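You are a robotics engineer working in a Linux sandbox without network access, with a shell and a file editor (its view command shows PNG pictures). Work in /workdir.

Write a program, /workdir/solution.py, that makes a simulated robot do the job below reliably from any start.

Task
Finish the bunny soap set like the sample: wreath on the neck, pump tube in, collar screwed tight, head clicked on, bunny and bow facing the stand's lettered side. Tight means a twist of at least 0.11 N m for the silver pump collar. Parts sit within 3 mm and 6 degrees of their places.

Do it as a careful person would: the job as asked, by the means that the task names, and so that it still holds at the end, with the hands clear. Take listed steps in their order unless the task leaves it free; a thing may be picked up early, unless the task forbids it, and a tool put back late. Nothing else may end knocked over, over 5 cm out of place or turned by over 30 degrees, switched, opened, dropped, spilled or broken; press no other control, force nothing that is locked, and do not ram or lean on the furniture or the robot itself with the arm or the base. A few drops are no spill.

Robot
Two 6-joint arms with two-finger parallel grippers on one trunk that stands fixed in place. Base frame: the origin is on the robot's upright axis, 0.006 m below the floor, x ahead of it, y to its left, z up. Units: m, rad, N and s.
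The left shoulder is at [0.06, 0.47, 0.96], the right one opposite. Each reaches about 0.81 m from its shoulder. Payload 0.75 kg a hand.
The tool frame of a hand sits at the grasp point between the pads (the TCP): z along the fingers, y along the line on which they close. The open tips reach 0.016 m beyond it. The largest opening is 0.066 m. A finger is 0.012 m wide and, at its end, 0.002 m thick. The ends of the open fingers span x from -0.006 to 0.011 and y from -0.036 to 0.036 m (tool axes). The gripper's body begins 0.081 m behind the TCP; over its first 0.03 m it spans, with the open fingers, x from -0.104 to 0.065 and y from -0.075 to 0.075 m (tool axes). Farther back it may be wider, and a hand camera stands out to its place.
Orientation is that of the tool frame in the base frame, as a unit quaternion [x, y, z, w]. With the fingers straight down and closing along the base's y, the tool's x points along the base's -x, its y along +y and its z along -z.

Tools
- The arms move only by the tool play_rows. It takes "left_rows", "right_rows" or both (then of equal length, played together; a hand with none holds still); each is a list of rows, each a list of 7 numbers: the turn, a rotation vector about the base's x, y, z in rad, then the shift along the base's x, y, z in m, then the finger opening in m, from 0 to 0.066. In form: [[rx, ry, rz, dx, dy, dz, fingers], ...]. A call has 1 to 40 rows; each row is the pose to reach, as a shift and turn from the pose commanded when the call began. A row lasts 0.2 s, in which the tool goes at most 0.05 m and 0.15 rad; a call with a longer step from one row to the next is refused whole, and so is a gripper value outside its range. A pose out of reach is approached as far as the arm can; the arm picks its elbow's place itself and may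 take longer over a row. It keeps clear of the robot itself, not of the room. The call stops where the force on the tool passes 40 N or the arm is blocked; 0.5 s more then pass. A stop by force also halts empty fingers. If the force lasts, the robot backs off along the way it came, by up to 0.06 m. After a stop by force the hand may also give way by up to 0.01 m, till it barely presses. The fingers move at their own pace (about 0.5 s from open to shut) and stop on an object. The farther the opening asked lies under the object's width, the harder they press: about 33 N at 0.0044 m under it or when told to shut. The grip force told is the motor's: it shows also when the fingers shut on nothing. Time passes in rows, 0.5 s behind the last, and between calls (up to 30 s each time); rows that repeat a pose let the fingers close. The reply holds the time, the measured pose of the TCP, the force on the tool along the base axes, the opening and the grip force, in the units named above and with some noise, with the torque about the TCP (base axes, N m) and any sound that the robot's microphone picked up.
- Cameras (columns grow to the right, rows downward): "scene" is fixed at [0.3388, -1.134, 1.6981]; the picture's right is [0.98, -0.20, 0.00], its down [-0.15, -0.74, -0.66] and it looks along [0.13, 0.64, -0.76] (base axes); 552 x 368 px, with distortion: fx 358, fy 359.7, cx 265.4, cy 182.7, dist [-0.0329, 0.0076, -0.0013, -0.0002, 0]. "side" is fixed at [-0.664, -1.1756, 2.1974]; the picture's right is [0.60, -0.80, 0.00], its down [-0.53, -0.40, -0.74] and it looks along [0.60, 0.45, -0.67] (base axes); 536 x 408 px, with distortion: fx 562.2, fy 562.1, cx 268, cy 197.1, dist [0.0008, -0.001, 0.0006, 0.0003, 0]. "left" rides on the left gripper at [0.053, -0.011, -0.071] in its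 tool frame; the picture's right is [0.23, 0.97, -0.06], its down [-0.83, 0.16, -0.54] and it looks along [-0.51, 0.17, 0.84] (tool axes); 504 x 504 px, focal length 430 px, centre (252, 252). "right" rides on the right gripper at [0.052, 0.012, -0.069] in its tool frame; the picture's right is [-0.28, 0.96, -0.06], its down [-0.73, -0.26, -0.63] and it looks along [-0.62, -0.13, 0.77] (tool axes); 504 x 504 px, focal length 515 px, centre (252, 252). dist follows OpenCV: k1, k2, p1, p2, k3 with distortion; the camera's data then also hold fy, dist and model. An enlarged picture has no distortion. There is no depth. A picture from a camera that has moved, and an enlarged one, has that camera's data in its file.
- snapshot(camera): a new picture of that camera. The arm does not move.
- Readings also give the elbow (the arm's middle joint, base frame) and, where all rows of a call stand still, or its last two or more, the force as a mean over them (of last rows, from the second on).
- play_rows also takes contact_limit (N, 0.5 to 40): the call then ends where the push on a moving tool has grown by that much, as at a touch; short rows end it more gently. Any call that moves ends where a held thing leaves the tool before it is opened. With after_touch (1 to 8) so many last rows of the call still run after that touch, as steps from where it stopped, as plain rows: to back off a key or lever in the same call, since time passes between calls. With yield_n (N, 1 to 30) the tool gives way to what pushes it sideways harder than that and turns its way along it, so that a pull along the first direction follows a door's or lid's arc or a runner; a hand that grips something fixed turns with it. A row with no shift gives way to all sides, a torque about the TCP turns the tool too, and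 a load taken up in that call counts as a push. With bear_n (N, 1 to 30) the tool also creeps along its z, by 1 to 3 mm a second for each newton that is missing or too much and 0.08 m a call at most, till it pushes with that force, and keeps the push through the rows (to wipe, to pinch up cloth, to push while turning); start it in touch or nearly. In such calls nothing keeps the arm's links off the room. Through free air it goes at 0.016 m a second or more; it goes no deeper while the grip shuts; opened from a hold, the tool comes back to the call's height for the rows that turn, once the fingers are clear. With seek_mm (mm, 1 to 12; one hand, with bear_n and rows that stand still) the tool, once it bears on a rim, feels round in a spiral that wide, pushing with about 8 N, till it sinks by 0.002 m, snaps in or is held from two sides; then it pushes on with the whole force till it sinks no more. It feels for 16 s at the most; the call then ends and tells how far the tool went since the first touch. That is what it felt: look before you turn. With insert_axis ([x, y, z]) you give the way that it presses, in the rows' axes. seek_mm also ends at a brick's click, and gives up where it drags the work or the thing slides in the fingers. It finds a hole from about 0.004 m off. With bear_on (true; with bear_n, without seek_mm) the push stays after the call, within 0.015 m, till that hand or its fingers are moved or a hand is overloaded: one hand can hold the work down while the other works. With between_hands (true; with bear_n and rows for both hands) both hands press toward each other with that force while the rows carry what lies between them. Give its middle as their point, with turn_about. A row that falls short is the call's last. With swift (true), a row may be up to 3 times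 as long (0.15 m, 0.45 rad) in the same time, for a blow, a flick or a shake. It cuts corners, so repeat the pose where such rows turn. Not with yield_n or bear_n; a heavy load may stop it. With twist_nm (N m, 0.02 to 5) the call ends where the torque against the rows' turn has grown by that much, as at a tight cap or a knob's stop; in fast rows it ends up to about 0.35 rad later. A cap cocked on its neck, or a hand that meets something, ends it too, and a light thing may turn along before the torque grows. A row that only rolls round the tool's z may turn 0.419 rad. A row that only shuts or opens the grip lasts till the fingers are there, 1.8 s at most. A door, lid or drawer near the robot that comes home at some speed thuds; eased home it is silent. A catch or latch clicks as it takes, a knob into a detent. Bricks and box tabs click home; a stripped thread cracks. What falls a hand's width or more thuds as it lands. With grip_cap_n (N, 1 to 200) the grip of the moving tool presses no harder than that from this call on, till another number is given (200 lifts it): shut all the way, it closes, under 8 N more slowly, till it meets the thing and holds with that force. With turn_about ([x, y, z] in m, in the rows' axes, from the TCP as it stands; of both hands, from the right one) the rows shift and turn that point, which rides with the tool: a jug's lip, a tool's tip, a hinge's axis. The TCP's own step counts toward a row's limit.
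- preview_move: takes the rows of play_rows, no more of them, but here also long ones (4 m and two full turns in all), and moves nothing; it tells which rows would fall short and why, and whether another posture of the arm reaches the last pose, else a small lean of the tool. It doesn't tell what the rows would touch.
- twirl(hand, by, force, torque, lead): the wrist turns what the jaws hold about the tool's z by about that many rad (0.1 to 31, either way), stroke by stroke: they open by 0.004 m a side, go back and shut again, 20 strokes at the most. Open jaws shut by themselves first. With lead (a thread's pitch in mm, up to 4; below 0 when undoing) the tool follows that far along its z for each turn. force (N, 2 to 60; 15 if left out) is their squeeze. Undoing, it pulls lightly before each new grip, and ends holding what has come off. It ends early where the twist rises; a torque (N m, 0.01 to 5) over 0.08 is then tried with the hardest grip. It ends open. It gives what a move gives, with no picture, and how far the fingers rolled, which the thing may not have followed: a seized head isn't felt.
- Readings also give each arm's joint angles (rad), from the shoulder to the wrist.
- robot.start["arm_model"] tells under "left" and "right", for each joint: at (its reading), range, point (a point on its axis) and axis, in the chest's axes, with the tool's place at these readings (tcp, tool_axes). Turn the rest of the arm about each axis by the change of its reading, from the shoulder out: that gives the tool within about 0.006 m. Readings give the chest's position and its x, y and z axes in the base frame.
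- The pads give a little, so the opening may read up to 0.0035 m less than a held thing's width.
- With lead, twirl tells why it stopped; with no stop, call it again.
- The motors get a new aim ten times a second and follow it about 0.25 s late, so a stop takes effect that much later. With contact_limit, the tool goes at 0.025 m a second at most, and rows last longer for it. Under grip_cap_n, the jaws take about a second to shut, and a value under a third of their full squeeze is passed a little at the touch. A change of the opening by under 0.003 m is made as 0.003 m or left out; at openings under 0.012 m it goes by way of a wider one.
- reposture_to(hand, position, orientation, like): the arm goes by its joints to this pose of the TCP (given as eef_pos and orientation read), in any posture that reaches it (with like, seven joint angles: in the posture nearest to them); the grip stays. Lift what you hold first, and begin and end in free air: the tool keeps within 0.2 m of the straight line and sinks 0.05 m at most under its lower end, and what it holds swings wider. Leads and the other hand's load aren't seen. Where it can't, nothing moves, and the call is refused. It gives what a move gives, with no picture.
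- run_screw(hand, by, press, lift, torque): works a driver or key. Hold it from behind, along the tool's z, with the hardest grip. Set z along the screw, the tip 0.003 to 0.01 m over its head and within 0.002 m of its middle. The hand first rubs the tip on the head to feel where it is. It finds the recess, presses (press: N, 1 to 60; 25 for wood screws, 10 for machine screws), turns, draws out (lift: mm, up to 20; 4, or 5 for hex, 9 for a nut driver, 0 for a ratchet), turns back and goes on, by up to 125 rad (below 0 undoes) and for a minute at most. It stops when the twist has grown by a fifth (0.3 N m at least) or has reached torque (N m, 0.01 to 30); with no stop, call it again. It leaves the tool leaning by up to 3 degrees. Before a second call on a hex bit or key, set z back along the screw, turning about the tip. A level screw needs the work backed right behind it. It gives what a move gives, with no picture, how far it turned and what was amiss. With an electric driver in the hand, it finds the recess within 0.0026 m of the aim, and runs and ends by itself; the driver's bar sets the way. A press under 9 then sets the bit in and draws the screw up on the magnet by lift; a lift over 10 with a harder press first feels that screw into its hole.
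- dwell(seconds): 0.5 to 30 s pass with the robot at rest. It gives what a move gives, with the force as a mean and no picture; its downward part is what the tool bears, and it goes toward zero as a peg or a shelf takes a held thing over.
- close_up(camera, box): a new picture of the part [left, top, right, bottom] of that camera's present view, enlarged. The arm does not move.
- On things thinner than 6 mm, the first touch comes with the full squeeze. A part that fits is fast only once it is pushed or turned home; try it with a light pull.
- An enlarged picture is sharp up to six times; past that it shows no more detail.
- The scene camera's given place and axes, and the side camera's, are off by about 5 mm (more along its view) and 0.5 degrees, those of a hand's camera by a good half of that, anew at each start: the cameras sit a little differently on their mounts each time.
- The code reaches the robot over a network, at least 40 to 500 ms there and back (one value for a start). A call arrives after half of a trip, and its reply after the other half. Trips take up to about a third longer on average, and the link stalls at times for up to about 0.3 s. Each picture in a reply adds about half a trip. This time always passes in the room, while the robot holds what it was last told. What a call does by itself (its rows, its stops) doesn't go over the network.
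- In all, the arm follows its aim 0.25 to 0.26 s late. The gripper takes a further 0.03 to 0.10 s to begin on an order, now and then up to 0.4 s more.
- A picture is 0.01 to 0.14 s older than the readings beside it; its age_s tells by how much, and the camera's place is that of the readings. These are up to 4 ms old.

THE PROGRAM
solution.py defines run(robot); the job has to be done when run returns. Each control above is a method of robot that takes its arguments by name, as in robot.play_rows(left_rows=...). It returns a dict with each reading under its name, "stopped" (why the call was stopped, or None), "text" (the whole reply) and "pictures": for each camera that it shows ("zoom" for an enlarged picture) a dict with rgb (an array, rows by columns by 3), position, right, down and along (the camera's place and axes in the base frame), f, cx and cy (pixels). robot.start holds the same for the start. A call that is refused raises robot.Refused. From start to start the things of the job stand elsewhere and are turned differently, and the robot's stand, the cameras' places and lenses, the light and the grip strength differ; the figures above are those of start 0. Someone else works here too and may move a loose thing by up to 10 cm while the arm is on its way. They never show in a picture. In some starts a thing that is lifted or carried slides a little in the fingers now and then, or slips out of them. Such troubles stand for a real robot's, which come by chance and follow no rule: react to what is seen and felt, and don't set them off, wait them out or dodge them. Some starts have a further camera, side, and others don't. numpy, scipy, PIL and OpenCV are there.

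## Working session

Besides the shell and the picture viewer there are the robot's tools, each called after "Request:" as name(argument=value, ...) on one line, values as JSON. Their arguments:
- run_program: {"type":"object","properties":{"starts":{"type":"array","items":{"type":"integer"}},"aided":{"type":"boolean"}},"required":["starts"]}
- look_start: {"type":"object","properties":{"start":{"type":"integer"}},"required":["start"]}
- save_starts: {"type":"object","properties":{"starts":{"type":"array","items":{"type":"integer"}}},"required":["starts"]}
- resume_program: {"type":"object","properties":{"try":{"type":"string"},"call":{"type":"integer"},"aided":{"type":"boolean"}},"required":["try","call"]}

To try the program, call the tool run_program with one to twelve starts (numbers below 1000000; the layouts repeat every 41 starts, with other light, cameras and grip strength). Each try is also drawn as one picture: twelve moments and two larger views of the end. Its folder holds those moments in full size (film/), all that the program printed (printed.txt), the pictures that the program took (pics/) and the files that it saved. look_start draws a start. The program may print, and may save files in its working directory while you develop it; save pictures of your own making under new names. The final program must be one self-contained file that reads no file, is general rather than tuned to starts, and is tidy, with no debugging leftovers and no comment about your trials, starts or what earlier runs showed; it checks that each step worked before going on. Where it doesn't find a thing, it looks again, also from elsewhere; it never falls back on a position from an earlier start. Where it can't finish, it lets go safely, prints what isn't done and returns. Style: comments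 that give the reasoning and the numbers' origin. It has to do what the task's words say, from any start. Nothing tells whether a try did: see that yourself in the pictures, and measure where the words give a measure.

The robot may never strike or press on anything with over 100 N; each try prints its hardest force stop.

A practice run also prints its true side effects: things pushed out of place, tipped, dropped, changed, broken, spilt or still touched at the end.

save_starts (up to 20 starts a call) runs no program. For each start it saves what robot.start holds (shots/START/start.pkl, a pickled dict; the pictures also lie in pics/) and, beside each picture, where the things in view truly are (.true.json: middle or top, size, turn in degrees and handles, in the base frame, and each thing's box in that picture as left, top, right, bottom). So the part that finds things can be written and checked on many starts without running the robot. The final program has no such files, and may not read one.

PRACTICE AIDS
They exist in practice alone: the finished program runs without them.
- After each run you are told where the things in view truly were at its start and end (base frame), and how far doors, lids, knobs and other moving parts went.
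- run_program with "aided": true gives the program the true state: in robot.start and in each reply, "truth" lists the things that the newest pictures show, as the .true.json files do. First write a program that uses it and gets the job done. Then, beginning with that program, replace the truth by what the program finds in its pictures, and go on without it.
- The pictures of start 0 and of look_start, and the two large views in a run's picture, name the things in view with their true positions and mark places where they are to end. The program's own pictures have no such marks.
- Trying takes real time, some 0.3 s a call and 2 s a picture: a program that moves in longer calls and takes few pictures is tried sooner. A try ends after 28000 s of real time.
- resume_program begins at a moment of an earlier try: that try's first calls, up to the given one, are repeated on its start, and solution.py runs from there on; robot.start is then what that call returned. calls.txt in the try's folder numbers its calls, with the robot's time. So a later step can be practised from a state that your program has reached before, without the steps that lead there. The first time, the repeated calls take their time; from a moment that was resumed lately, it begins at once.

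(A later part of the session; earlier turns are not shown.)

View /workdir/v/m0.jpg

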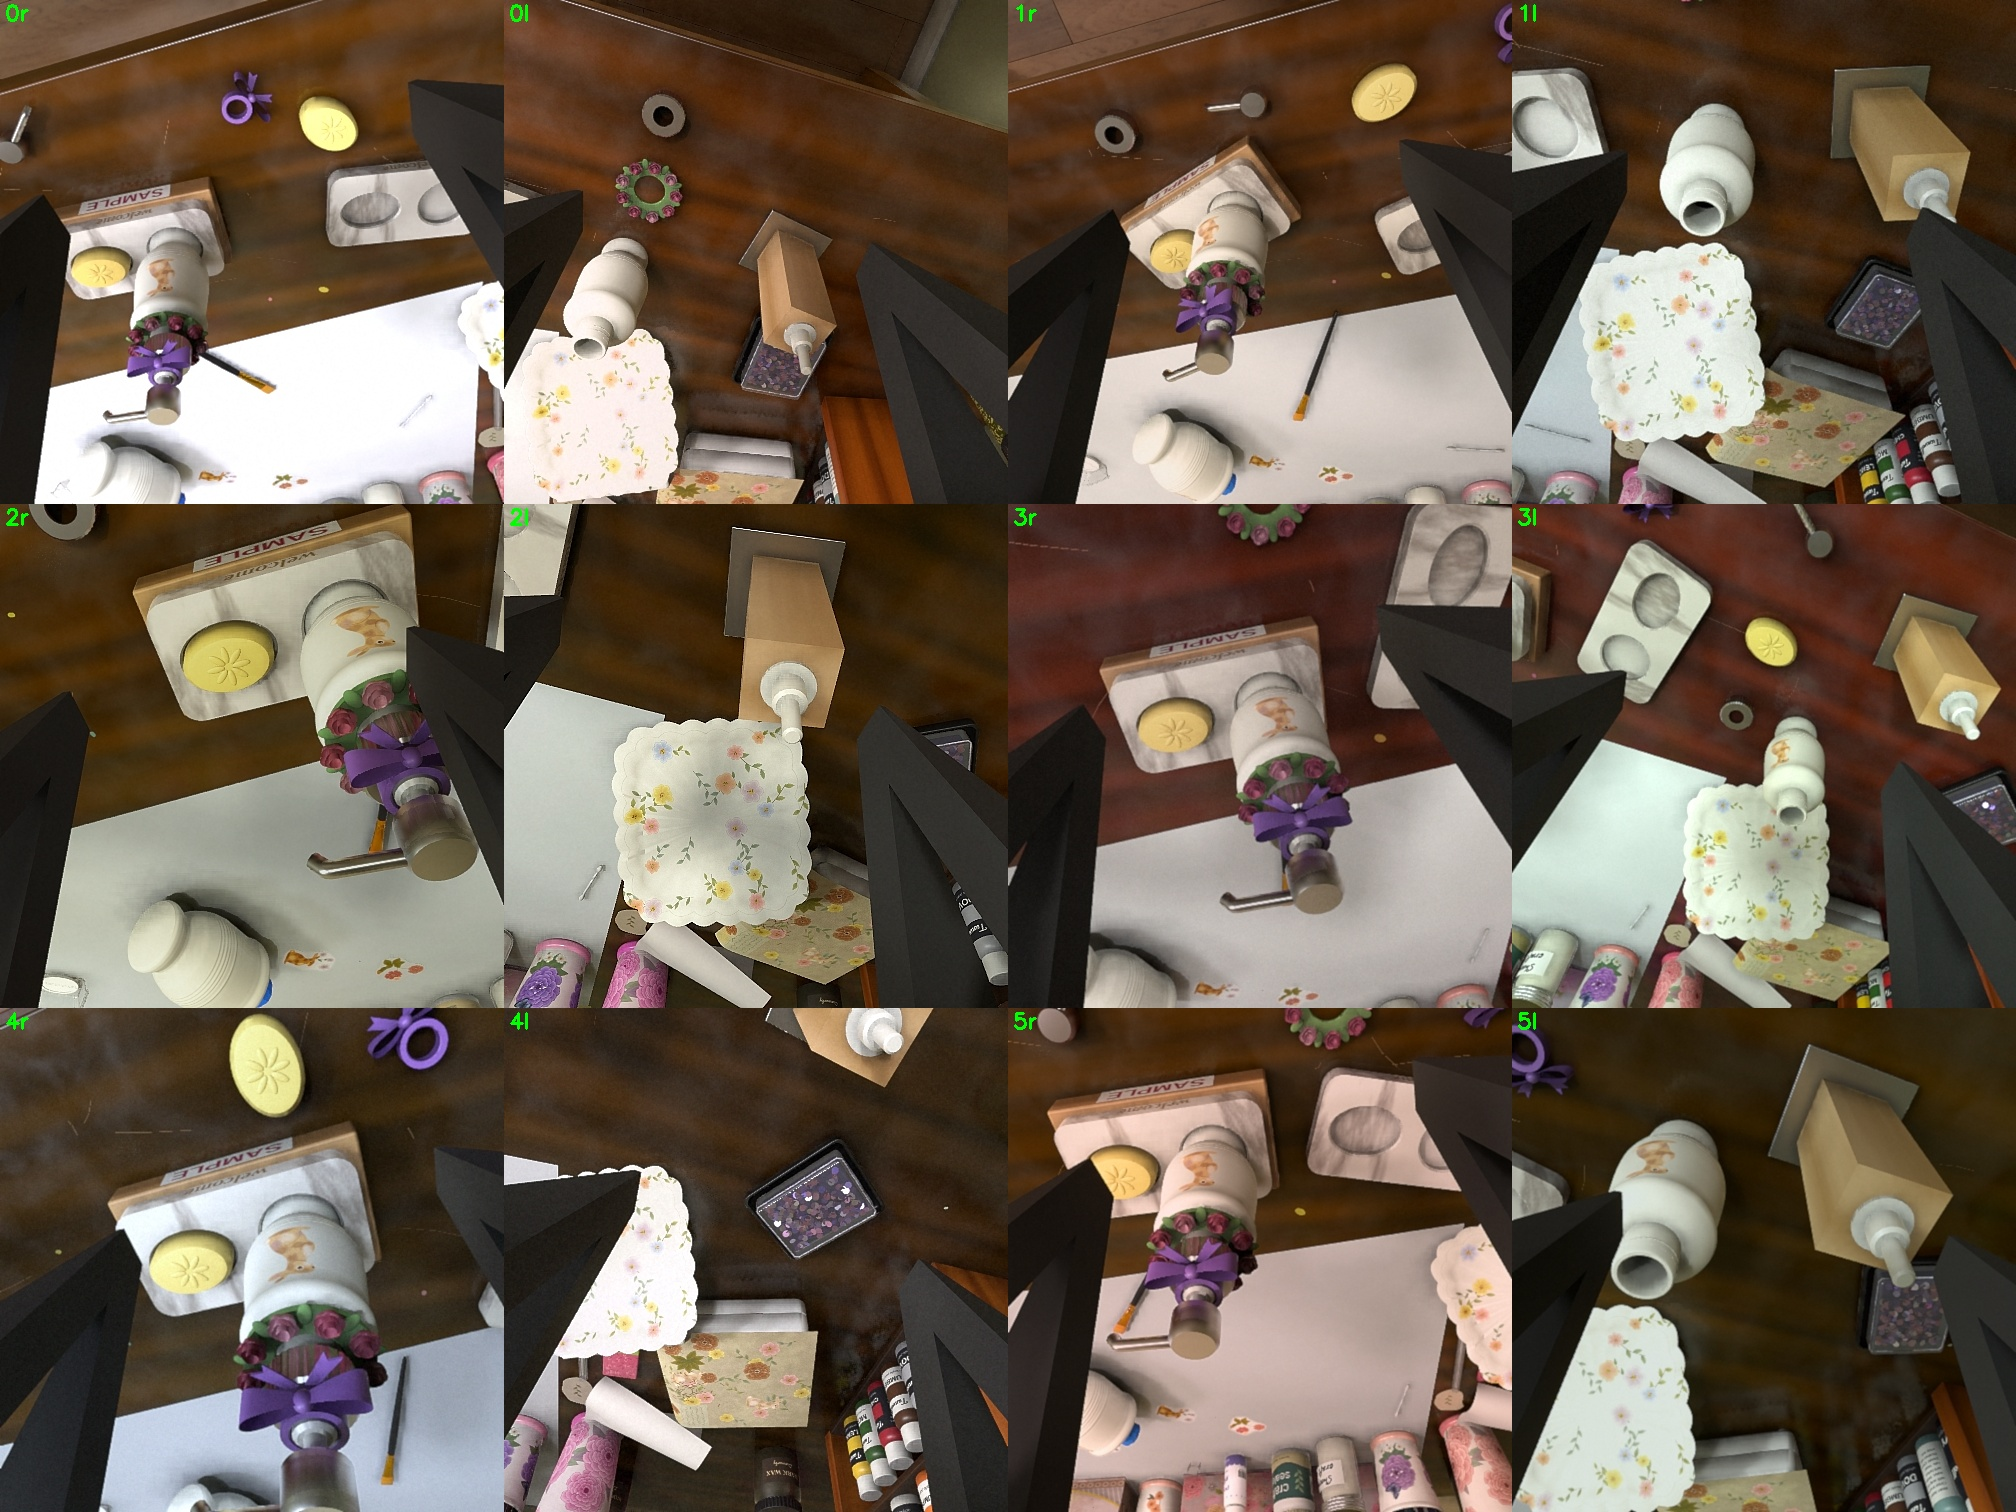

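View /workdir/v/m1.jpg

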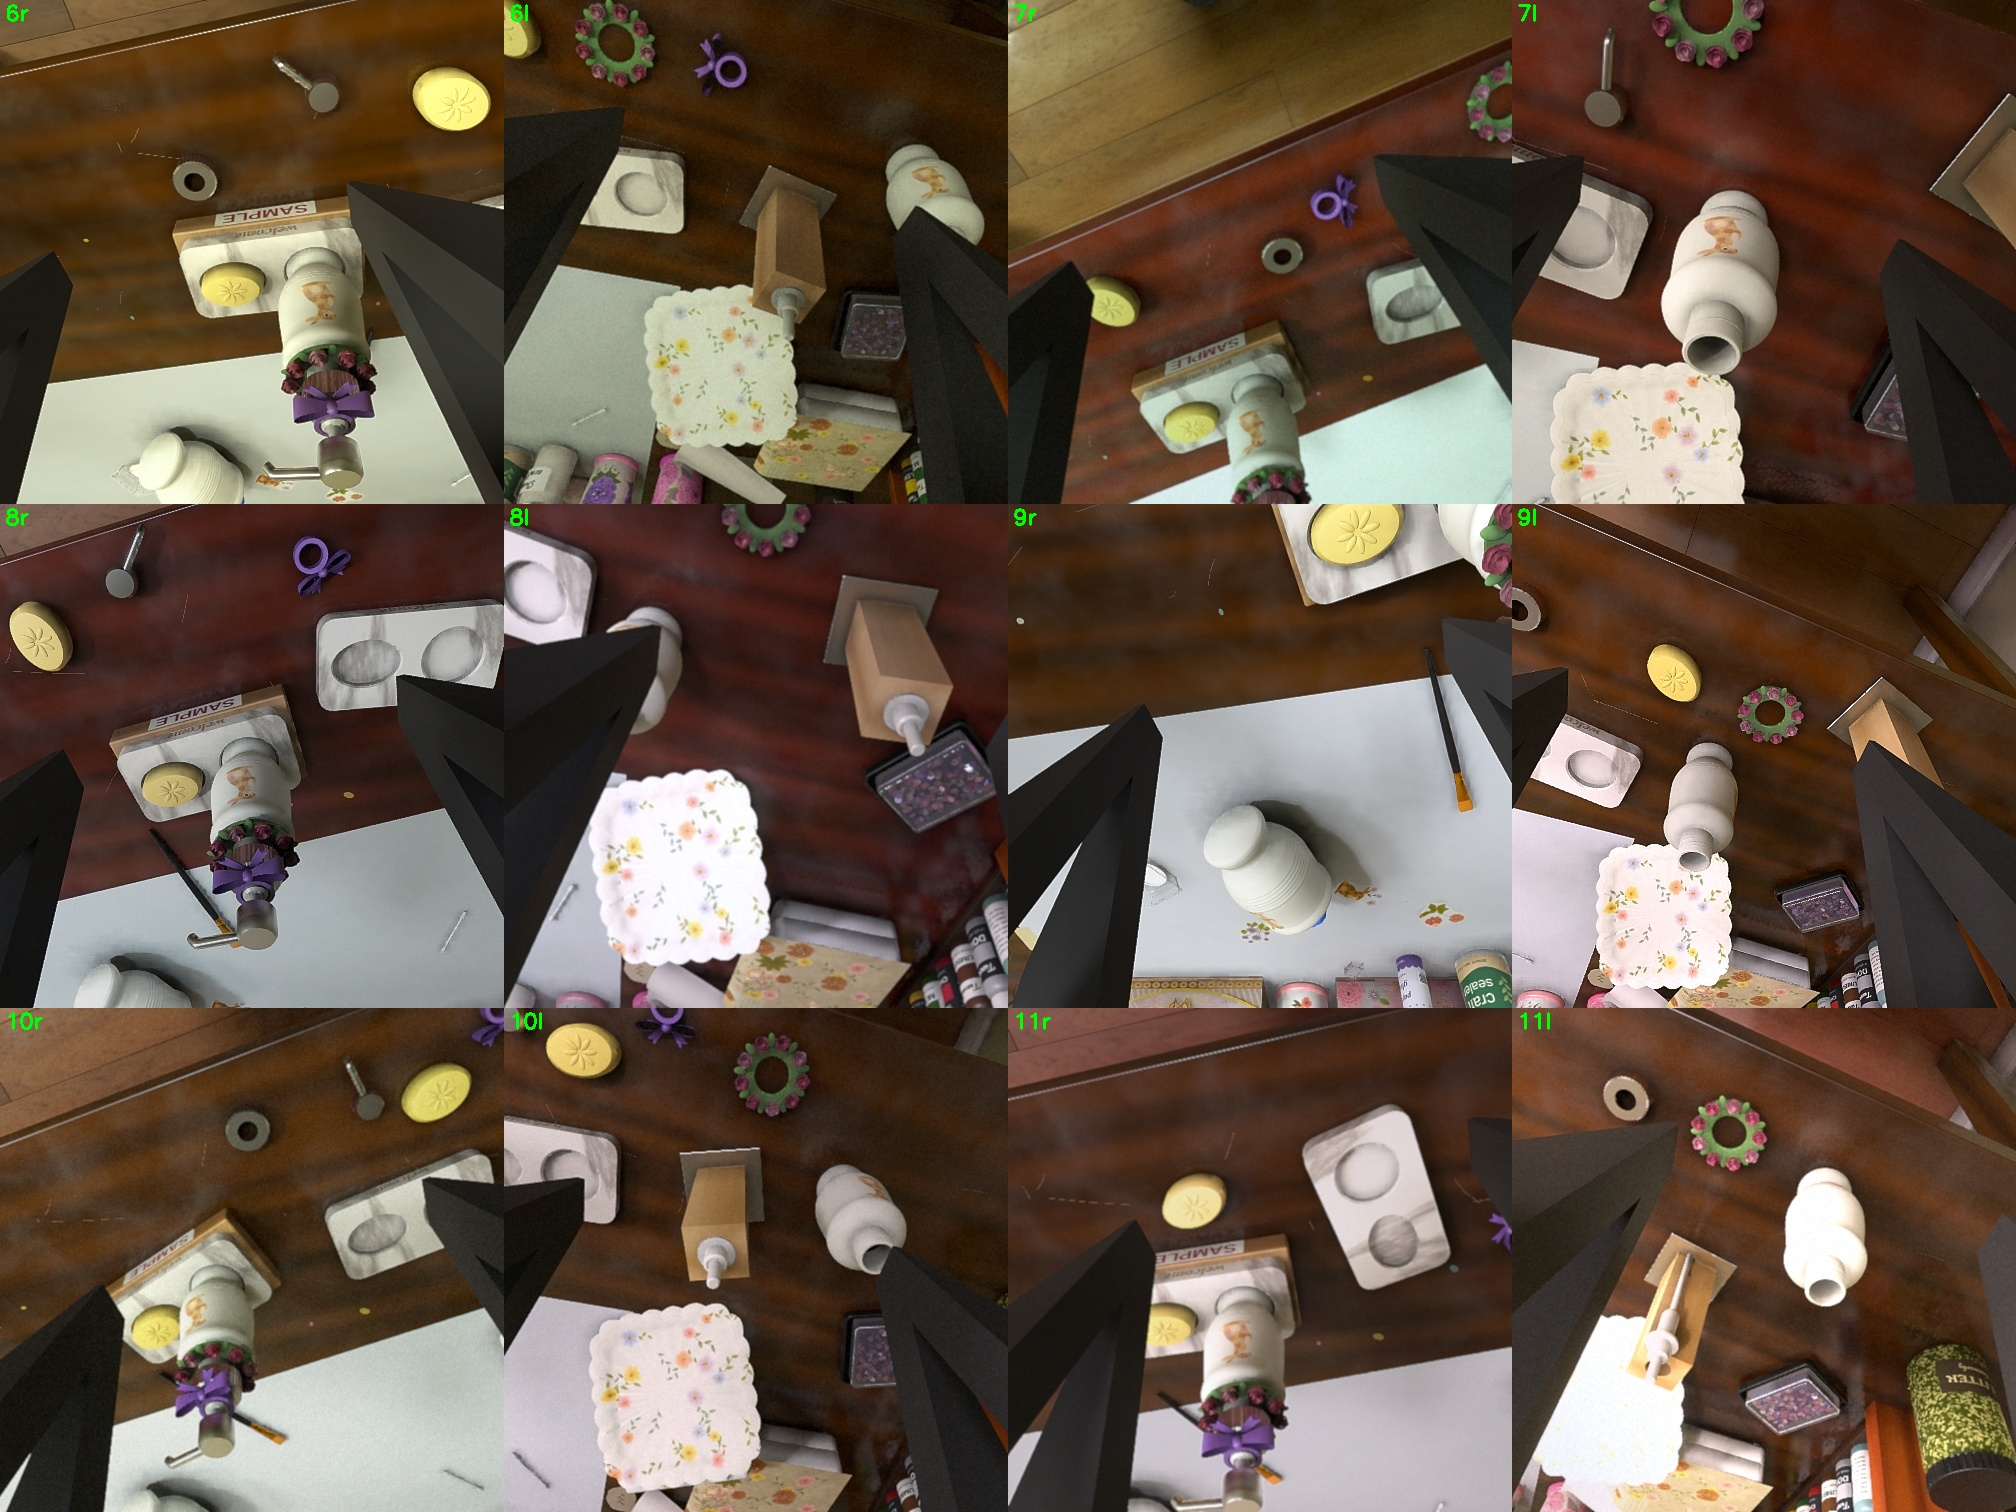

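```bash
cd /workdir
cat > xlib.py <<'E'
import numpy as np, pickle, time
from scipy.spatial.transform import Rotation as Rot
LOG=[]
def down(yaw=0.,pitch=0.,roll=0.):
    # pitch>0: fingers lean forward (away from the camera side)
    R0=np.diag([-1.,1,-1])
    return (Rot.from_euler('z',yaw)*Rot.from_euler('y',-pitch)).as_matrix()@R0@Rot.from_euler('z',roll).as_matrix()
class X:
    def __init__(s,robot):
        s.r=robot; s.last=robot.start; s.open={'left':.066,'right':.066}
        LOG.append(('start',{},robot.start))
    def call(s,name,tag=None,**k):
        t=time.time()
        r=getattr(s.r,name)(**k)
        if 'left_eef_pos' in r: s.last=r
        LOG.append((name,dict(k,tag=tag,wall=time.time()-t),dict(r)))
        return r
    def pose(s,h):
        return np.array(s.last[h+'_eef_pos']),Rot.from_quat(s.last[h+'_orientation']).as_matrix()
    def step(s,h,d,rv=(0,0,0),v=0.03,w=0.12,hold=1,**k):
        d=np.array(d,float);rv=np.array(rv,float)
        n=int(max(1,np.ceil(np.linalg.norm(d)/v),np.ceil(np.linalg.norm(rv)/w)))
        rows=[[*(rv*i/n),*(d*i/n),s.open[h]] for i in list(range(1,n+1))+[n]*hold]
        return s.call('play_rows',**{h+'_rows':[[float(x) for x in r] for r in rows]},**k)
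    def goto(s,h,p,R,it=1,**k):
        for i in range(it):
            p0,R0=s.pose(h)
            r=s.step(h,np.array(p)-p0,Rot.from_matrix(R@R0.T).as_rotvec(),**k)
            p0,R0=s.pose(h)
            print(h,'err',np.round((p0-p)*1e3,1),np.round(np.degrees(Rot.from_matrix(R0@R.T).as_rotvec()),2),r['stopped'],r[h+'_contact_force'])
        return r
    def snap(s,c,tag=None): return s.call('snapshot',tag,camera=c)
    def save(s): pickle.dump(LOG,open('log.pkl','wb'))
E
cat > e1.py <<'E'
def run(robot):
    x=X(robot)
    try:
        r=x.goto('right',[0.25,-0.35,1.08],down())
        print(r['text']); print(r.keys(), r['pictures'].keys())
        for h,ys in(('left',[0.25,0.1,-0.05]),('right',[-0.2,-0.05,0.1])):
            for y in ys:
                for px,yaw,pit,z in((0.25,0,0,1.03),(0.32,0.6,0,1.05),(0.32,-0.6,0,1.02),(0.38,0,-0.4,1.06)):
                    x.goto(h,[px,y,z],down(yaw,pit))
                    r=x.snap(h)
            print(r['text'],r.keys())
            x.goto(h,[0.25,0.4 if h=='left' else -0.3,1.08],down(),it=4)
        r=x.call('close_up',camera='scene',box=[200,40,300,180]); print(r['text'],{k:(v if k!='rgb' else v.shape) for k,v in r['pictures']['zoom'].items()})
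        r=x.call('close_up',camera='right',box=[200,40,300,140]); print(r['text'],{k:(v if k!='rgb' else v.shape) for k,v in r['pictures']['zoom'].items()})
        print([(n,round(k.get('wall',0),2)) for n,k,_ in LOG])
    finally: x.save()
E
cat xlib.py e1.py > solution.py
```

```text
(no output)
```

Request:
run_program(starts=[0], aided=true)

```text
start 0: the program ran to its end; ended at 62 s after 59 calls; force stops 0; side effects: none; picture: runs/003_start0/film.png
truly, at the start (base frame, m): marble soap stand middle [0.512, 0.01, 0.773], turned -104.0 degrees; small bunny bottle middle [0.54, 0.134, 0.824], turned 108.0 degrees; paper rose wreath middle [0.468, 0.151, 0.771], turned -148.0 degrees; white pump tube middle [0.507, 0.276, 0.842], turned 143.0 degrees; purple satin bow middle [0.383, -0.092, 0.771], turned -163.0 degrees; oval guest soap middle [0.418, -0.035, 0.775], turned 36.0 degrees; silver pump collar middle [0.402, 0.157, 0.773], turned -159.0 degrees; silver pump head middle [0.346, -0.249, 0.774], turned 128.0 degrees; tall pump holder middle [0.507, 0.276, 0.821], turned -107.0 degrees; sample soap set middle [0.464, -0.21, 0.859], turned -97.0 degrees; sealed sequin box middle [0.632, 0.303, 0.781], turned -96.0 degrees; black plastic tray middle [0.632, 0.303, 0.771], turned -96.0 degrees; scalloped paper plate middle [0.704, 0.127, 0.811], turned -70.0 degrees; paint bottle cap middle [0.733, 0.408, 0.999], turned -12.0 degrees; paint bottle middle [0.733, 0.408, 0.954], turned -12.0 degrees; glitter jar lid middle [0.602, 0.531, 0.874], turned -45.0 degrees
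truly, at the end (base frame, m): marble soap stand middle [0.512, 0.01, 0.773], turned -104.0 degrees; small bunny bottle middle [0.54, 0.134, 0.824], turned 108.0 degrees; paper rose wreath middle [0.468, 0.151, 0.771], turned -148.0 degrees; white pump tube middle [0.507, 0.276, 0.842], turned 143.0 degrees; purple satin bow middle [0.383, -0.092, 0.771], turned -163.0 degrees; oval guest soap middle [0.418, -0.035, 0.775], turned 36.0 degrees; silver pump collar middle [0.402, 0.157, 0.773], turned -159.0 degrees; silver pump head middle [0.346, -0.249, 0.774], turned 128.0 degrees; sample soap set middle [0.464, -0.21, 0.859], turned -97.0 degrees; tall pump holder middle [0.507, 0.276, 0.821], turned -107.0 degrees; glitter jar lid middle [0.602, 0.531, 0.874], turned -45.0 degrees
4] None [-1.0, -1.9, 1.9]
right err [ 101.  -143.     4.9] [ -0.58  13.59 -14.17] None [7.8, 8.6, 1.9]
right err [  29.2 -141.9   -6.8] [ -3.73  12.46 -47.36] None [2.2, 1.7, 1.3]
right err [  27.6 -139.6   23.7] [ 3.69 11.55 20.44] None [-2.1, -3.0, 0.9]
right err [ -32.3 -139.4  -15.2] [ -2.5  -10.84 -13.47] None [-2.3, -2.8, 0.1]
taken dict_keys(['stopped', 'text', 'taken', 'truth', 'pictures'])
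right err [-2.8  2.2  4.8] [0.46 0.46 0.34] None [4.3, 4.6, 3.7]
right err [-0.5 -1.2 -0.2] [0.11 0.11 0.  ] None [3.6, 2.6, 1.9]
right err [-0.4 -1.2 -0.2] [ 0.    0.11 -0.23] None [1.2, 0.7, 1.8]
right err [-1.  -0.6 -0.3] [-0.23 -0.23  0.23] None [-0.3, 0.0, 0.5]
2.66 times; it has an f, cx and cy of its own {'position': array([ 0.3388, -1.134 ,  1.6981]), 'right': array([ 0.9797, -0.2006,  0.    ]), 'down': array([-0.1514, -0.7397, -0.6556]), 'along': array([ 0.1315,  0.6423, -0.7551]), 'f': 951.9, 'cx': 317.1, 'cy': 379.3, 'age_s': 0.085, 'rgb': (372, 552, 3)}
5.04 times; it has an f, cx and cy of its own {'position': array([ 0.197 , -0.288 ,  1.1479]), 'right': array([0.2778, 0.9589, 0.0573]), 'down': array([ 0.734 , -0.2503,  0.6315]), 'along': array([ 0.6198, -0.1334, -0.7734]), 'f': 2596.4, 'cx': 262.1, 'cy': 1068.5, 'age_s': 0.089, 'rgb': (504, 504, 3)}
[('start', 0), ('play_rows', 1.69), ('play_rows', 1.09), ('snapshot', 0.62), ('play_rows', 1.16), ('snapshot', 0.63), ('play_rows', 1.76), ('snapshot', 0.48), ('play_rows', 1.32), ('snapshot', 0.59), ('play_rows', 1.43), ('snapshot', 0.44), ('play_rows', 1.33), ('snapshot', 0.51), ('play_rows', 1.76), ('snapshot', 0.57), ('play_rows', 1.16), ('snapshot', 0.42), ('play_rows', 1.26), ('snapshot', 0.44), ('play_rows', 0.6), ('snapshot', 0.57), ('play_rows', 0.54), ('snapshot', 0.37), ('play_rows', 0.54), ('snapshot', 0.4), ('play_rows', 2.49), ('play_rows', 0.84), ('play_rows', 0.63), ('play_rows', 0.6), ('play_rows', 1.19), ('snapshot', 0.65), ('play_rows', 1.23), ('snapshot', 0.43), ('play_rows', 1.9), ('snapshot', 0.68), ('play_rows', 1.42), ('snapshot', 0.43), ('play_rows', 1.47), ('snapshot', 0.39), ('play_rows', 1.2), ('snapshot', 0.69), ('play_rows', 1.76), ('snapshot', 0.44), ('play_rows', 1.08), ('snapshot',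 0.41), ('play_rows', 0.61), ('snapshot', 0.6), ('play_rows', 0.59), ('snapshot', 0.42), ('play_rows', 0.56), ('snapshot', 0.44), ('play_rows', 0.53), ('snapshot', 0.36), ('play_rows', 1.86), ('play_rows', 0.79), ('play_rows', 0.58), ('play_rows', 0.62), ('close_up', 0.47), ('close_up', 0.36)]
```

```bash
cd /workdir; ls runs/003_start0 runs/003_start0/pics | head -30; head -60 runs/003_start0/printed.txt; head -5 runs/003_start0/calls.txt
```

```text
runs/003_start0:
calls.txt
film
film.png
log.pkl
pics
printed.txt
solution.py

runs/003_start0/pics:
000_left.json
000_left.png
000_right.json
000_right.png
000_scene.json
000_scene.png
000_side.json
000_side.png
003_left.json
003_left.png
006_left.json
006_left.png
008_left.json
008_left.png
011_left.json
011_left.png
013_left.json
013_left.png
015_left.json
015_left.png
right err [0.6 1.7 7.1] [ 0.8  -0.34  0.  ] None [4.5, 3.1, 3.3]
time: 2.8
left_eef_pos: [0.3639, 0.2055, 1.0304]
left_orientation: [0.002, 1.0, 0.005, -0.005]
left_contact_force: [-1.2, 1.1, 0.5]
left_wrist_torque: [-0.04, -0.01, -0.01]
left_opening: 0.066
left_gripper_force: 0.0
left_joint angles: [0.717, 0.159, 0.0, 1.466, -0.002, 1.531, 0.714]
left_elbow: [0.1401, 0.4001, 1.247]
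right_eef_pos: [0.2506, -0.3483, 1.0871]
right_orientation: [0.0, 1.0, 0.007, 0.003]
right_contact_force: [4.5, 3.1, 3.3]
right_wrist_torque: [0.0, -0.15, -0.02]
right_opening: 0.066
right_gripper_force: 0.1
right_joint angles: [0.56, -0.443, 0.0, 1.913, 0.01, 1.66, 0.56]
right_elbow: [-0.003, -0.5101, 1.257]
right joints allow a turn about the tool's z of: [2.443, -3.491]
chest position: [0.0001, -0.0001, 0.96]
chest axes: [[1.0, 0.0, 0.0], [0.0, 1.0, 0.0], [0.0, 0.0, 1.0]]
dict_keys(['stopped', 'text', 'time', 'left_eef_pos', 'left_orientation', 'left_contact_force', 'left_wrist_torque', 'left_opening', 'left_gripper_force', 'left_joint angles', 'left_elbow', 'right_eef_pos', 'right_orientation', 'right_contact_force', 'right_wrist_torque', 'right_opening', 'right_gripper_force', 'right_joint angles', 'right_elbow', "right joints allow a turn about the tool's z of", 'chest position', 'chest axes', 'truth', 'pictures']) dict_keys([])
left err [-0.1 -1.   0. ] [0.46 0.34 0.11] None [4.3, -4.9, 2.3]
left err [-2.4  1.9  0.5] [ 0.12 -1.16 -0.55] None [-3.8, 3.3, -2.8]
left err [ 2.8 -1.7  4.3] [-0.19  0.54  0.55] None [0.1, -0.8, 1.7]
left err [-0.6  0.6 -3.9] [ 0.52  0.15 -0.34] None [-6.5, 4.7, -4.0]
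left err [-0.3  0.1 -0.8] [ 0.57  0.34 -0.23] None [0.4, 0.8, -0.3]
left err [0.3 1.1 0.6] [ 0.2  -1.02  0.17] None [-4.9, 5.5, -3.7]
left err [-0.5 -1.6  2.6] [-0.16  0.65 -0.06] None [1.3, -1.0, 2.6]
left err [-6.9 -0.1 -7.3] [-0.75 -3.09 -4.29] None [-5.4, 5.3, -3.3]
left err [21.1 28.5  2.2] [ 0.    4.01 -1.15] None [-2.5, 5.6, -1.5]
left err [-47.9  28.2 -18.2] [ -0.8    3.77 -34.59] None [-1.6, 3.6, -0.5]
left err [-46.1  26.3  -0.8] [ 2.46  3.62 32.99] None [1.2, -2.9, -1.6]
left err [-106.1   26.4  -41.3] [  1.08 -18.79  -1.63] None [1.5, -4.1, -0.8]
taken dict_keys(['stopped', 'text', 'taken', 'truth', 'pictures'])
left err [ 4.2  1.2 17. ] [-1.95 -0.34  0.11] None [3.1, -1.0, 1.4]
left err [-1.6  1.5 -0.2] [-0.23  0.57  0.23] None [3.5, -0.7, 3.5]
left err [-0.6  0.1 -0.2] [ 0.23 -0.23 -0.34] None [2.8, -1.1, 2.0]
left err [-0.5  0.1 -0.2] [ 0.34 -0.23  0.11] None [1.7, -1.2, 1.8]
right err [-4.3 -4.3 -4.4] [-0.8   0.57 -0.23] None [-2.2, -4.9, -1.5]
right err [ 1.4  1.5 -1.5] [0.7  0.46 0.17] None [-4.8, -4.3, -3.0]
right err [2.6 1.  4.9] [-0.64 -0.52 -0.06] None [-0.2, -1.1, 3.2]
right err [-1.3 -0.1 -3.8] [-0.05  0.74 -0.22] None [-9.0, -5.2, -3.7]
right err [-1.9 -2.7 -2.2] [-0.69 -0.34  0.46] None [-3.2, -5.0, -1.2]
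right err [1.2 1.6 1.2] [ 0.16  0.65 -0.3 ] None [-6.6, -8.9, -4.3]
right err [  2.5   2.6 -11.3] [-1.56  0.    0.05] None [7.4, 11.1, 3.2]
right err [-24.9   0.8  -7.4] [ -1.91  -9.89 -14.64] None [-1.0, -1.9, 1.9]
right err [ 101.  -143.     4.9] [ -0.58  13.59 -14.17] None [7.8, 8.6, 1.9]
right err [  29.2 -141.9   -6.8] [ -3.73  12.46 -47.36] None [2.2, 1.7, 1.3]
right err [  27.6 -139.6   23.7] [ 3.69 11.55 20.44] None [-2.1, -3.0, 0.9]
right err [ -32.3 -139.4  -15.2] [ -2.5  -10.84 -13.47] None [-2.3, -2.8, 0.1]
taken dict_keys(['stopped', 'text', 'taken', 'truth', 'pictures'])
right err [-2.8  2.2  4.8] [0.46 0.46 0.34] None [4.3, 4.6, 3.7]
right err [-0.5 -1.2 -0.2] [0.11 0.11 0.  ] None [3.6, 2.6, 1.9]
right err [-0.4 -1.2 -0.2] [ 0.    0.11 -0.23] None [1.2, 0.7, 1.8]
right err [-1.  -0.6 -0.3] [-0.23 -0.23  0.23] None [-0.3, 0.0, 0.5]
2.66 times; it has an f, cx and cy of its own {'position': array([ 0.3388, -1.134 ,  1.6981]), 'right': array([ 0.9797, -0.2006,  0.    ]), 'down': array([-0.1514, -0.7397, -0.6556]), 'along': array([ 0.1315,  0.6423, -0.7551]), 'f': 951.9, 'cx': 317.1, 'cy': 379.3, 'age_s': 0.085, 'rgb': (372, 552, 3)}
5.04 times; it has an f, cx and cy of its own {'position': array([ 0.197 , -0.288 ,  1.1479]), 'right': array([0.2778, 0.9589, 0.0573]), 'down': array([ 0.734 , -0.2503,  0.6315]), 'along': array([ 0.6198, -0.1334, -0.7734]), 'f': 2596.4, 'cx': 262.1, 'cy': 1068.5, 'age_s': 0.089, 'rgb': (504, 504, 3)}
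[('start', 0), ('play_rows', 1.69), ('play_rows', 1.09), ('snapshot', 0.62), ('play_rows', 1.16), ('snapshot', 0.63), ('play_rows', 1.76), ('snapshot', 0.48), ('play_rows', 1.32), ('snapshot', 0.59), ('play_rows', 1.43), ('snapshot', 0.44), ('play_rows', 1.33), ('snapshot', 0.51), ('play_rows', 1.76), ('snapshot', 0.57), ('play_rows', 1.16), ('snapshot', 0.42), ('play_rows', 1.26), ('snapshot', 0.44), ('play_rows', 0.6), ('snapshot', 0.57), ('play_rows', 0.54), ('snapshot', 0.37), ('play_rows', 0.54), ('snapshot', 0.4), ('play_rows', 2.49), ('play_rows', 0.84), ('play_rows', 0.63), ('play_rows', 0.6), ('play_rows', 1.19), ('snapshot', 0.65), ('play_rows', 1.23), ('snapshot', 0.43), ('play_rows', 1.9), ('snapshot', 0.68), ('play_rows', 1.42), ('snapshot', 0.43), ('play_rows', 1.47), ('snapshot', 0.39), ('play_rows', 1.2), ('snapshot', 0.69), ('play_rows', 1.76), ('snapshot', 0.44), ('play_rows', 1.08), ('snapshot', 0.41), ('play_rows', 0.61), ('snapshot', 0.6), ('play_rows', 0.59), ('snapshot', 0.42), ('play_rows', 0.56), ('snapshot', 0.44), ('play_rows', 0.53), ('snapshot', 0.36), ('play_rows', 1.86), ('play_rows', 0.79), ('play_rows', 0.58), ('play_rows', 0.62), ('close_up', 0.47), ('close_up', 0.36)]
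1 2.8 s play_rows
2 4.6 s play_rows
3 4.7 s snapshot
4 6.5 s play_rows
5 6.6 s snapshot
```

View /workdir/runs/003_start0/film.png

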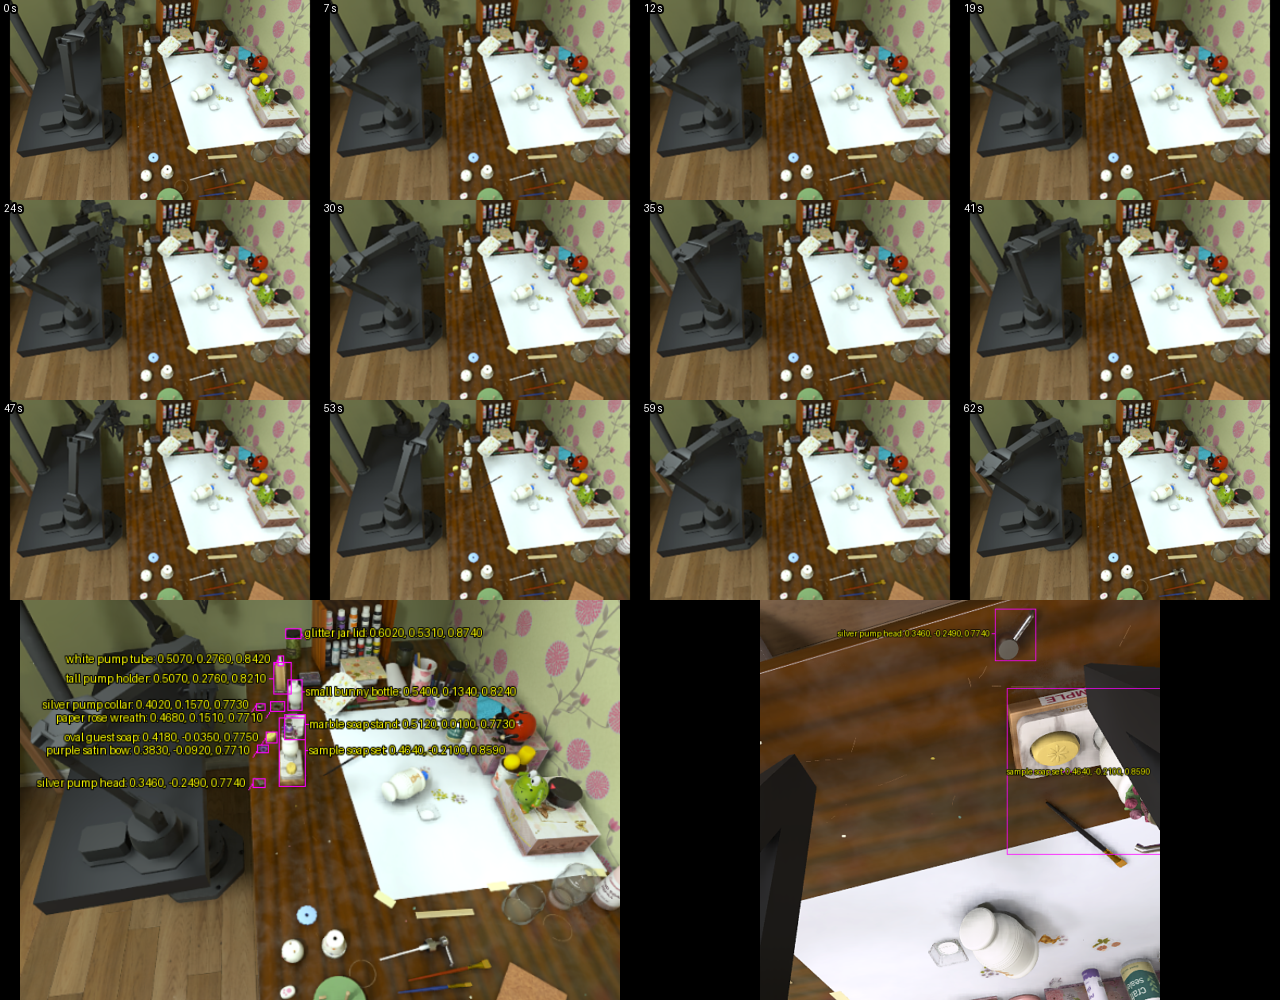

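```bash
cd /workdir; python3 -c "
import pickle
L=pickle.load(open('runs/003_start0/log.pkl','rb'))
base=set(L[1][2].keys())
for i,(n,k,r) in enumerate(L):
    if n=='play_rows':
        ex={a:r[a] for a in r if a not in base and 'allow' not in a}
        h='left' if 'left_rows' in k else 'right'
        if ex: print(i,h,r[h+'_eef_pos'],r[h+'_joint angles'],ex)
print(L[20][2]['text'])
"; ls runs/003_start0/film
```

```text
16 left [0.3731, 0.0999, 1.0527] [0.775, 0.78, 0.0, 0.417, 0.281, 2.187, 0.834] {'left hand out of reach, approached as far as the arm can': 'row 6 (row 6: joint 5 at its end (1 is at the shoulder); short by 0.011 m and 0.105 rad)'}
18 left [0.2711, -0.0215, 1.0322] [1.141, 0.864, 0.0, 0.29, 0.07, 2.018, 1.148] {'left hand out of reach, approached as far as the arm can': 'row 6 (row 6: the arm is stretched; short by 0.01 m and 0.017 rad)'}
20 left [0.2721, -0.0218, 1.0318] [1.141, 0.89, 0.0, 0.239, 0.066, 2.044, 1.166] {'left hand out of reach, approached as far as the arm can': 'row 1 (row 1: the arm is stretched; short by 0.009 m and 0.087 rad)'}
22 left [0.2739, -0.0237, 1.0192] [1.141, 0.915, 0.0, 0.237, 0.063, 2.04, 1.145] {'left hand out of reach, approached as far as the arm can': 'row 1 (row 1: the arm is stretched; short by 0.01 m and 0.105 rad)'}
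24 left [0.2739, -0.0236, 1.0187] [1.141, 0.915, 0.0, 0.239, 0.063, 2.04, 1.145] {'left hand out of reach, approached as far as the arm can': 'row 1 (row 1: the arm is stretched; short by 0.028 m and 0.087 rad)'}
44 right [0.3551, -0.0492, 1.0526] [0.881, 0.857, 0.0, 0.244, 0.239, 2.133, 1.258] {'right hand out of reach, approached as far as the arm can': 'row 5 (row 5: joint 5 at its end (1 is at the shoulder); short by 0.01 m and 0.105 rad)'}
46 right [0.351, -0.043, 1.0349] [0.897, 0.848, 0.0, 0.328, 0.227, 2.089, 1.246] {'right hand out of reach, approached as far as the arm can': 'row 1 (row 1: the arm is stretched; short by 0.019 m and 0.035 rad)'}
48 right [0.3492, -0.0419, 1.0432] [0.904, 0.862, 0.0, 0.267, 0.223, 2.115, 1.237] {'right hand out of reach, approached as far as the arm can': 'row 1 (row 1: joint 5 at its end (1 is at the shoulder); short by 0.016 m and 0.087 rad)'}
50 right [0.3476, -0.0396, 1.0437] [0.913, 0.874, 0.0, 0.239, 0.215, 2.126, 1.257] {'right hand out of reach, approached as far as the arm can': 'row 1 (row 1: the arm is stretched; short by 0.025 m and 0.07 rad)'}
52 right [0.3477, -0.0394, 1.0448] [0.913, 0.876, 0.0, 0.23, 0.215, 2.129, 1.258] {'right hand out of reach, approached as far as the arm can': 'row 1 (row 1: the arm is stretched; short by 0.029 m and 0.052 rad)'}
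time: 24.3
left_eef_pos: [0.2721, -0.0218, 1.0318]
left_orientation: [0.002, 0.999, 0.003, -0.033]
left_contact_force: [-1.6, 3.6, -0.5]
left_wrist_torque: [-0.17, -0.07, 0.02]
left_opening: 0.066
left_gripper_force: 0.0
left_joint angles: [1.141, 0.89, 0.0, 0.239, 0.066, 2.044, 1.166]
left_elbow: [0.1731, 0.2239, 1.1031]
left hand out of reach, approached as far as the arm can: row 1 (row 1: the arm is stretched; short by 0.009 m and 0.087 rad)
right_eef_pos: [0.2508, -0.3487, 1.0871]
right_orientation: [0.0, 1.0, 0.007, 0.003]
right_contact_force: [3.4, 2.2, 1.5]
right_wrist_torque: [0.01, -0.13, -0.01]
right_opening: 0.066
right_gripper_force: 0.0
right_joint angles: [0.557, -0.443, 0.0, 1.913, 0.01, 1.66, 0.559]
right_elbow: [-0.003, -0.5101, 1.257]
left joints allow a turn about the tool's z of: [4.189, -1.745]
chest position: [0.0001, -0.0001, 0.96]
chest axes: [[1.0, 0.0, 0.0], [0.0, 1.0, 0.0], [0.0, 0.0, 1.0]]
00_0s.png
01_7s.png
02_12s.png
03_19s.png
04_24s.png
05_30s.png
06_35s.png
07_41s.png
08_47s.png
09_53s.png
10_59s.png
11_62s.png
```

```bash
cd /workdir; cat > a1.py <<'E'
import pickle,numpy as np,cv2
L=pickle.load(open('runs/003_start0/log.pkl','rb'))
ims=[]
for i,(n,k,r) in enumerate(L):
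    if n=='snapshot':
        c=k['camera'];p=r['pictures'][c]
        im=p['rgb'][:,:,::-1].copy()
        Rm=np.array([p['right'],p['down'],p['along']])
        for t in r['truth']:
            q=Rm@(np.array(t['centre'])-p['position'])
            if q[2]>0.02:
                u=p['f']*q[:2]/q[2]+[p['cx'],p['cy']]
                cv2.circle(im,tuple(int(v) for v in u),3,(0,255,0),-1)
        cv2.putText(im,f'{i}{c[0]}',(5,20),0,0.7,(0,255,0),2)
        ims.append(im)
sel=ims[:6]+ims[12:18]
cv2.imwrite('v/a.jpg',np.vstack([np.hstack(sel[i:i+4]) for i in range(0,12,4)]))
print(r['truth'][0])
E
python3 a1.py
```

```text
{'name': 'marble soap stand', 'centre': [0.512, 0.01, 0.773], 'size': [0.131, 0.071, 0.015], 'yaw': -104.0, 'tilt': 0, 'foot_top_z': [0.765, 0.78]}
```

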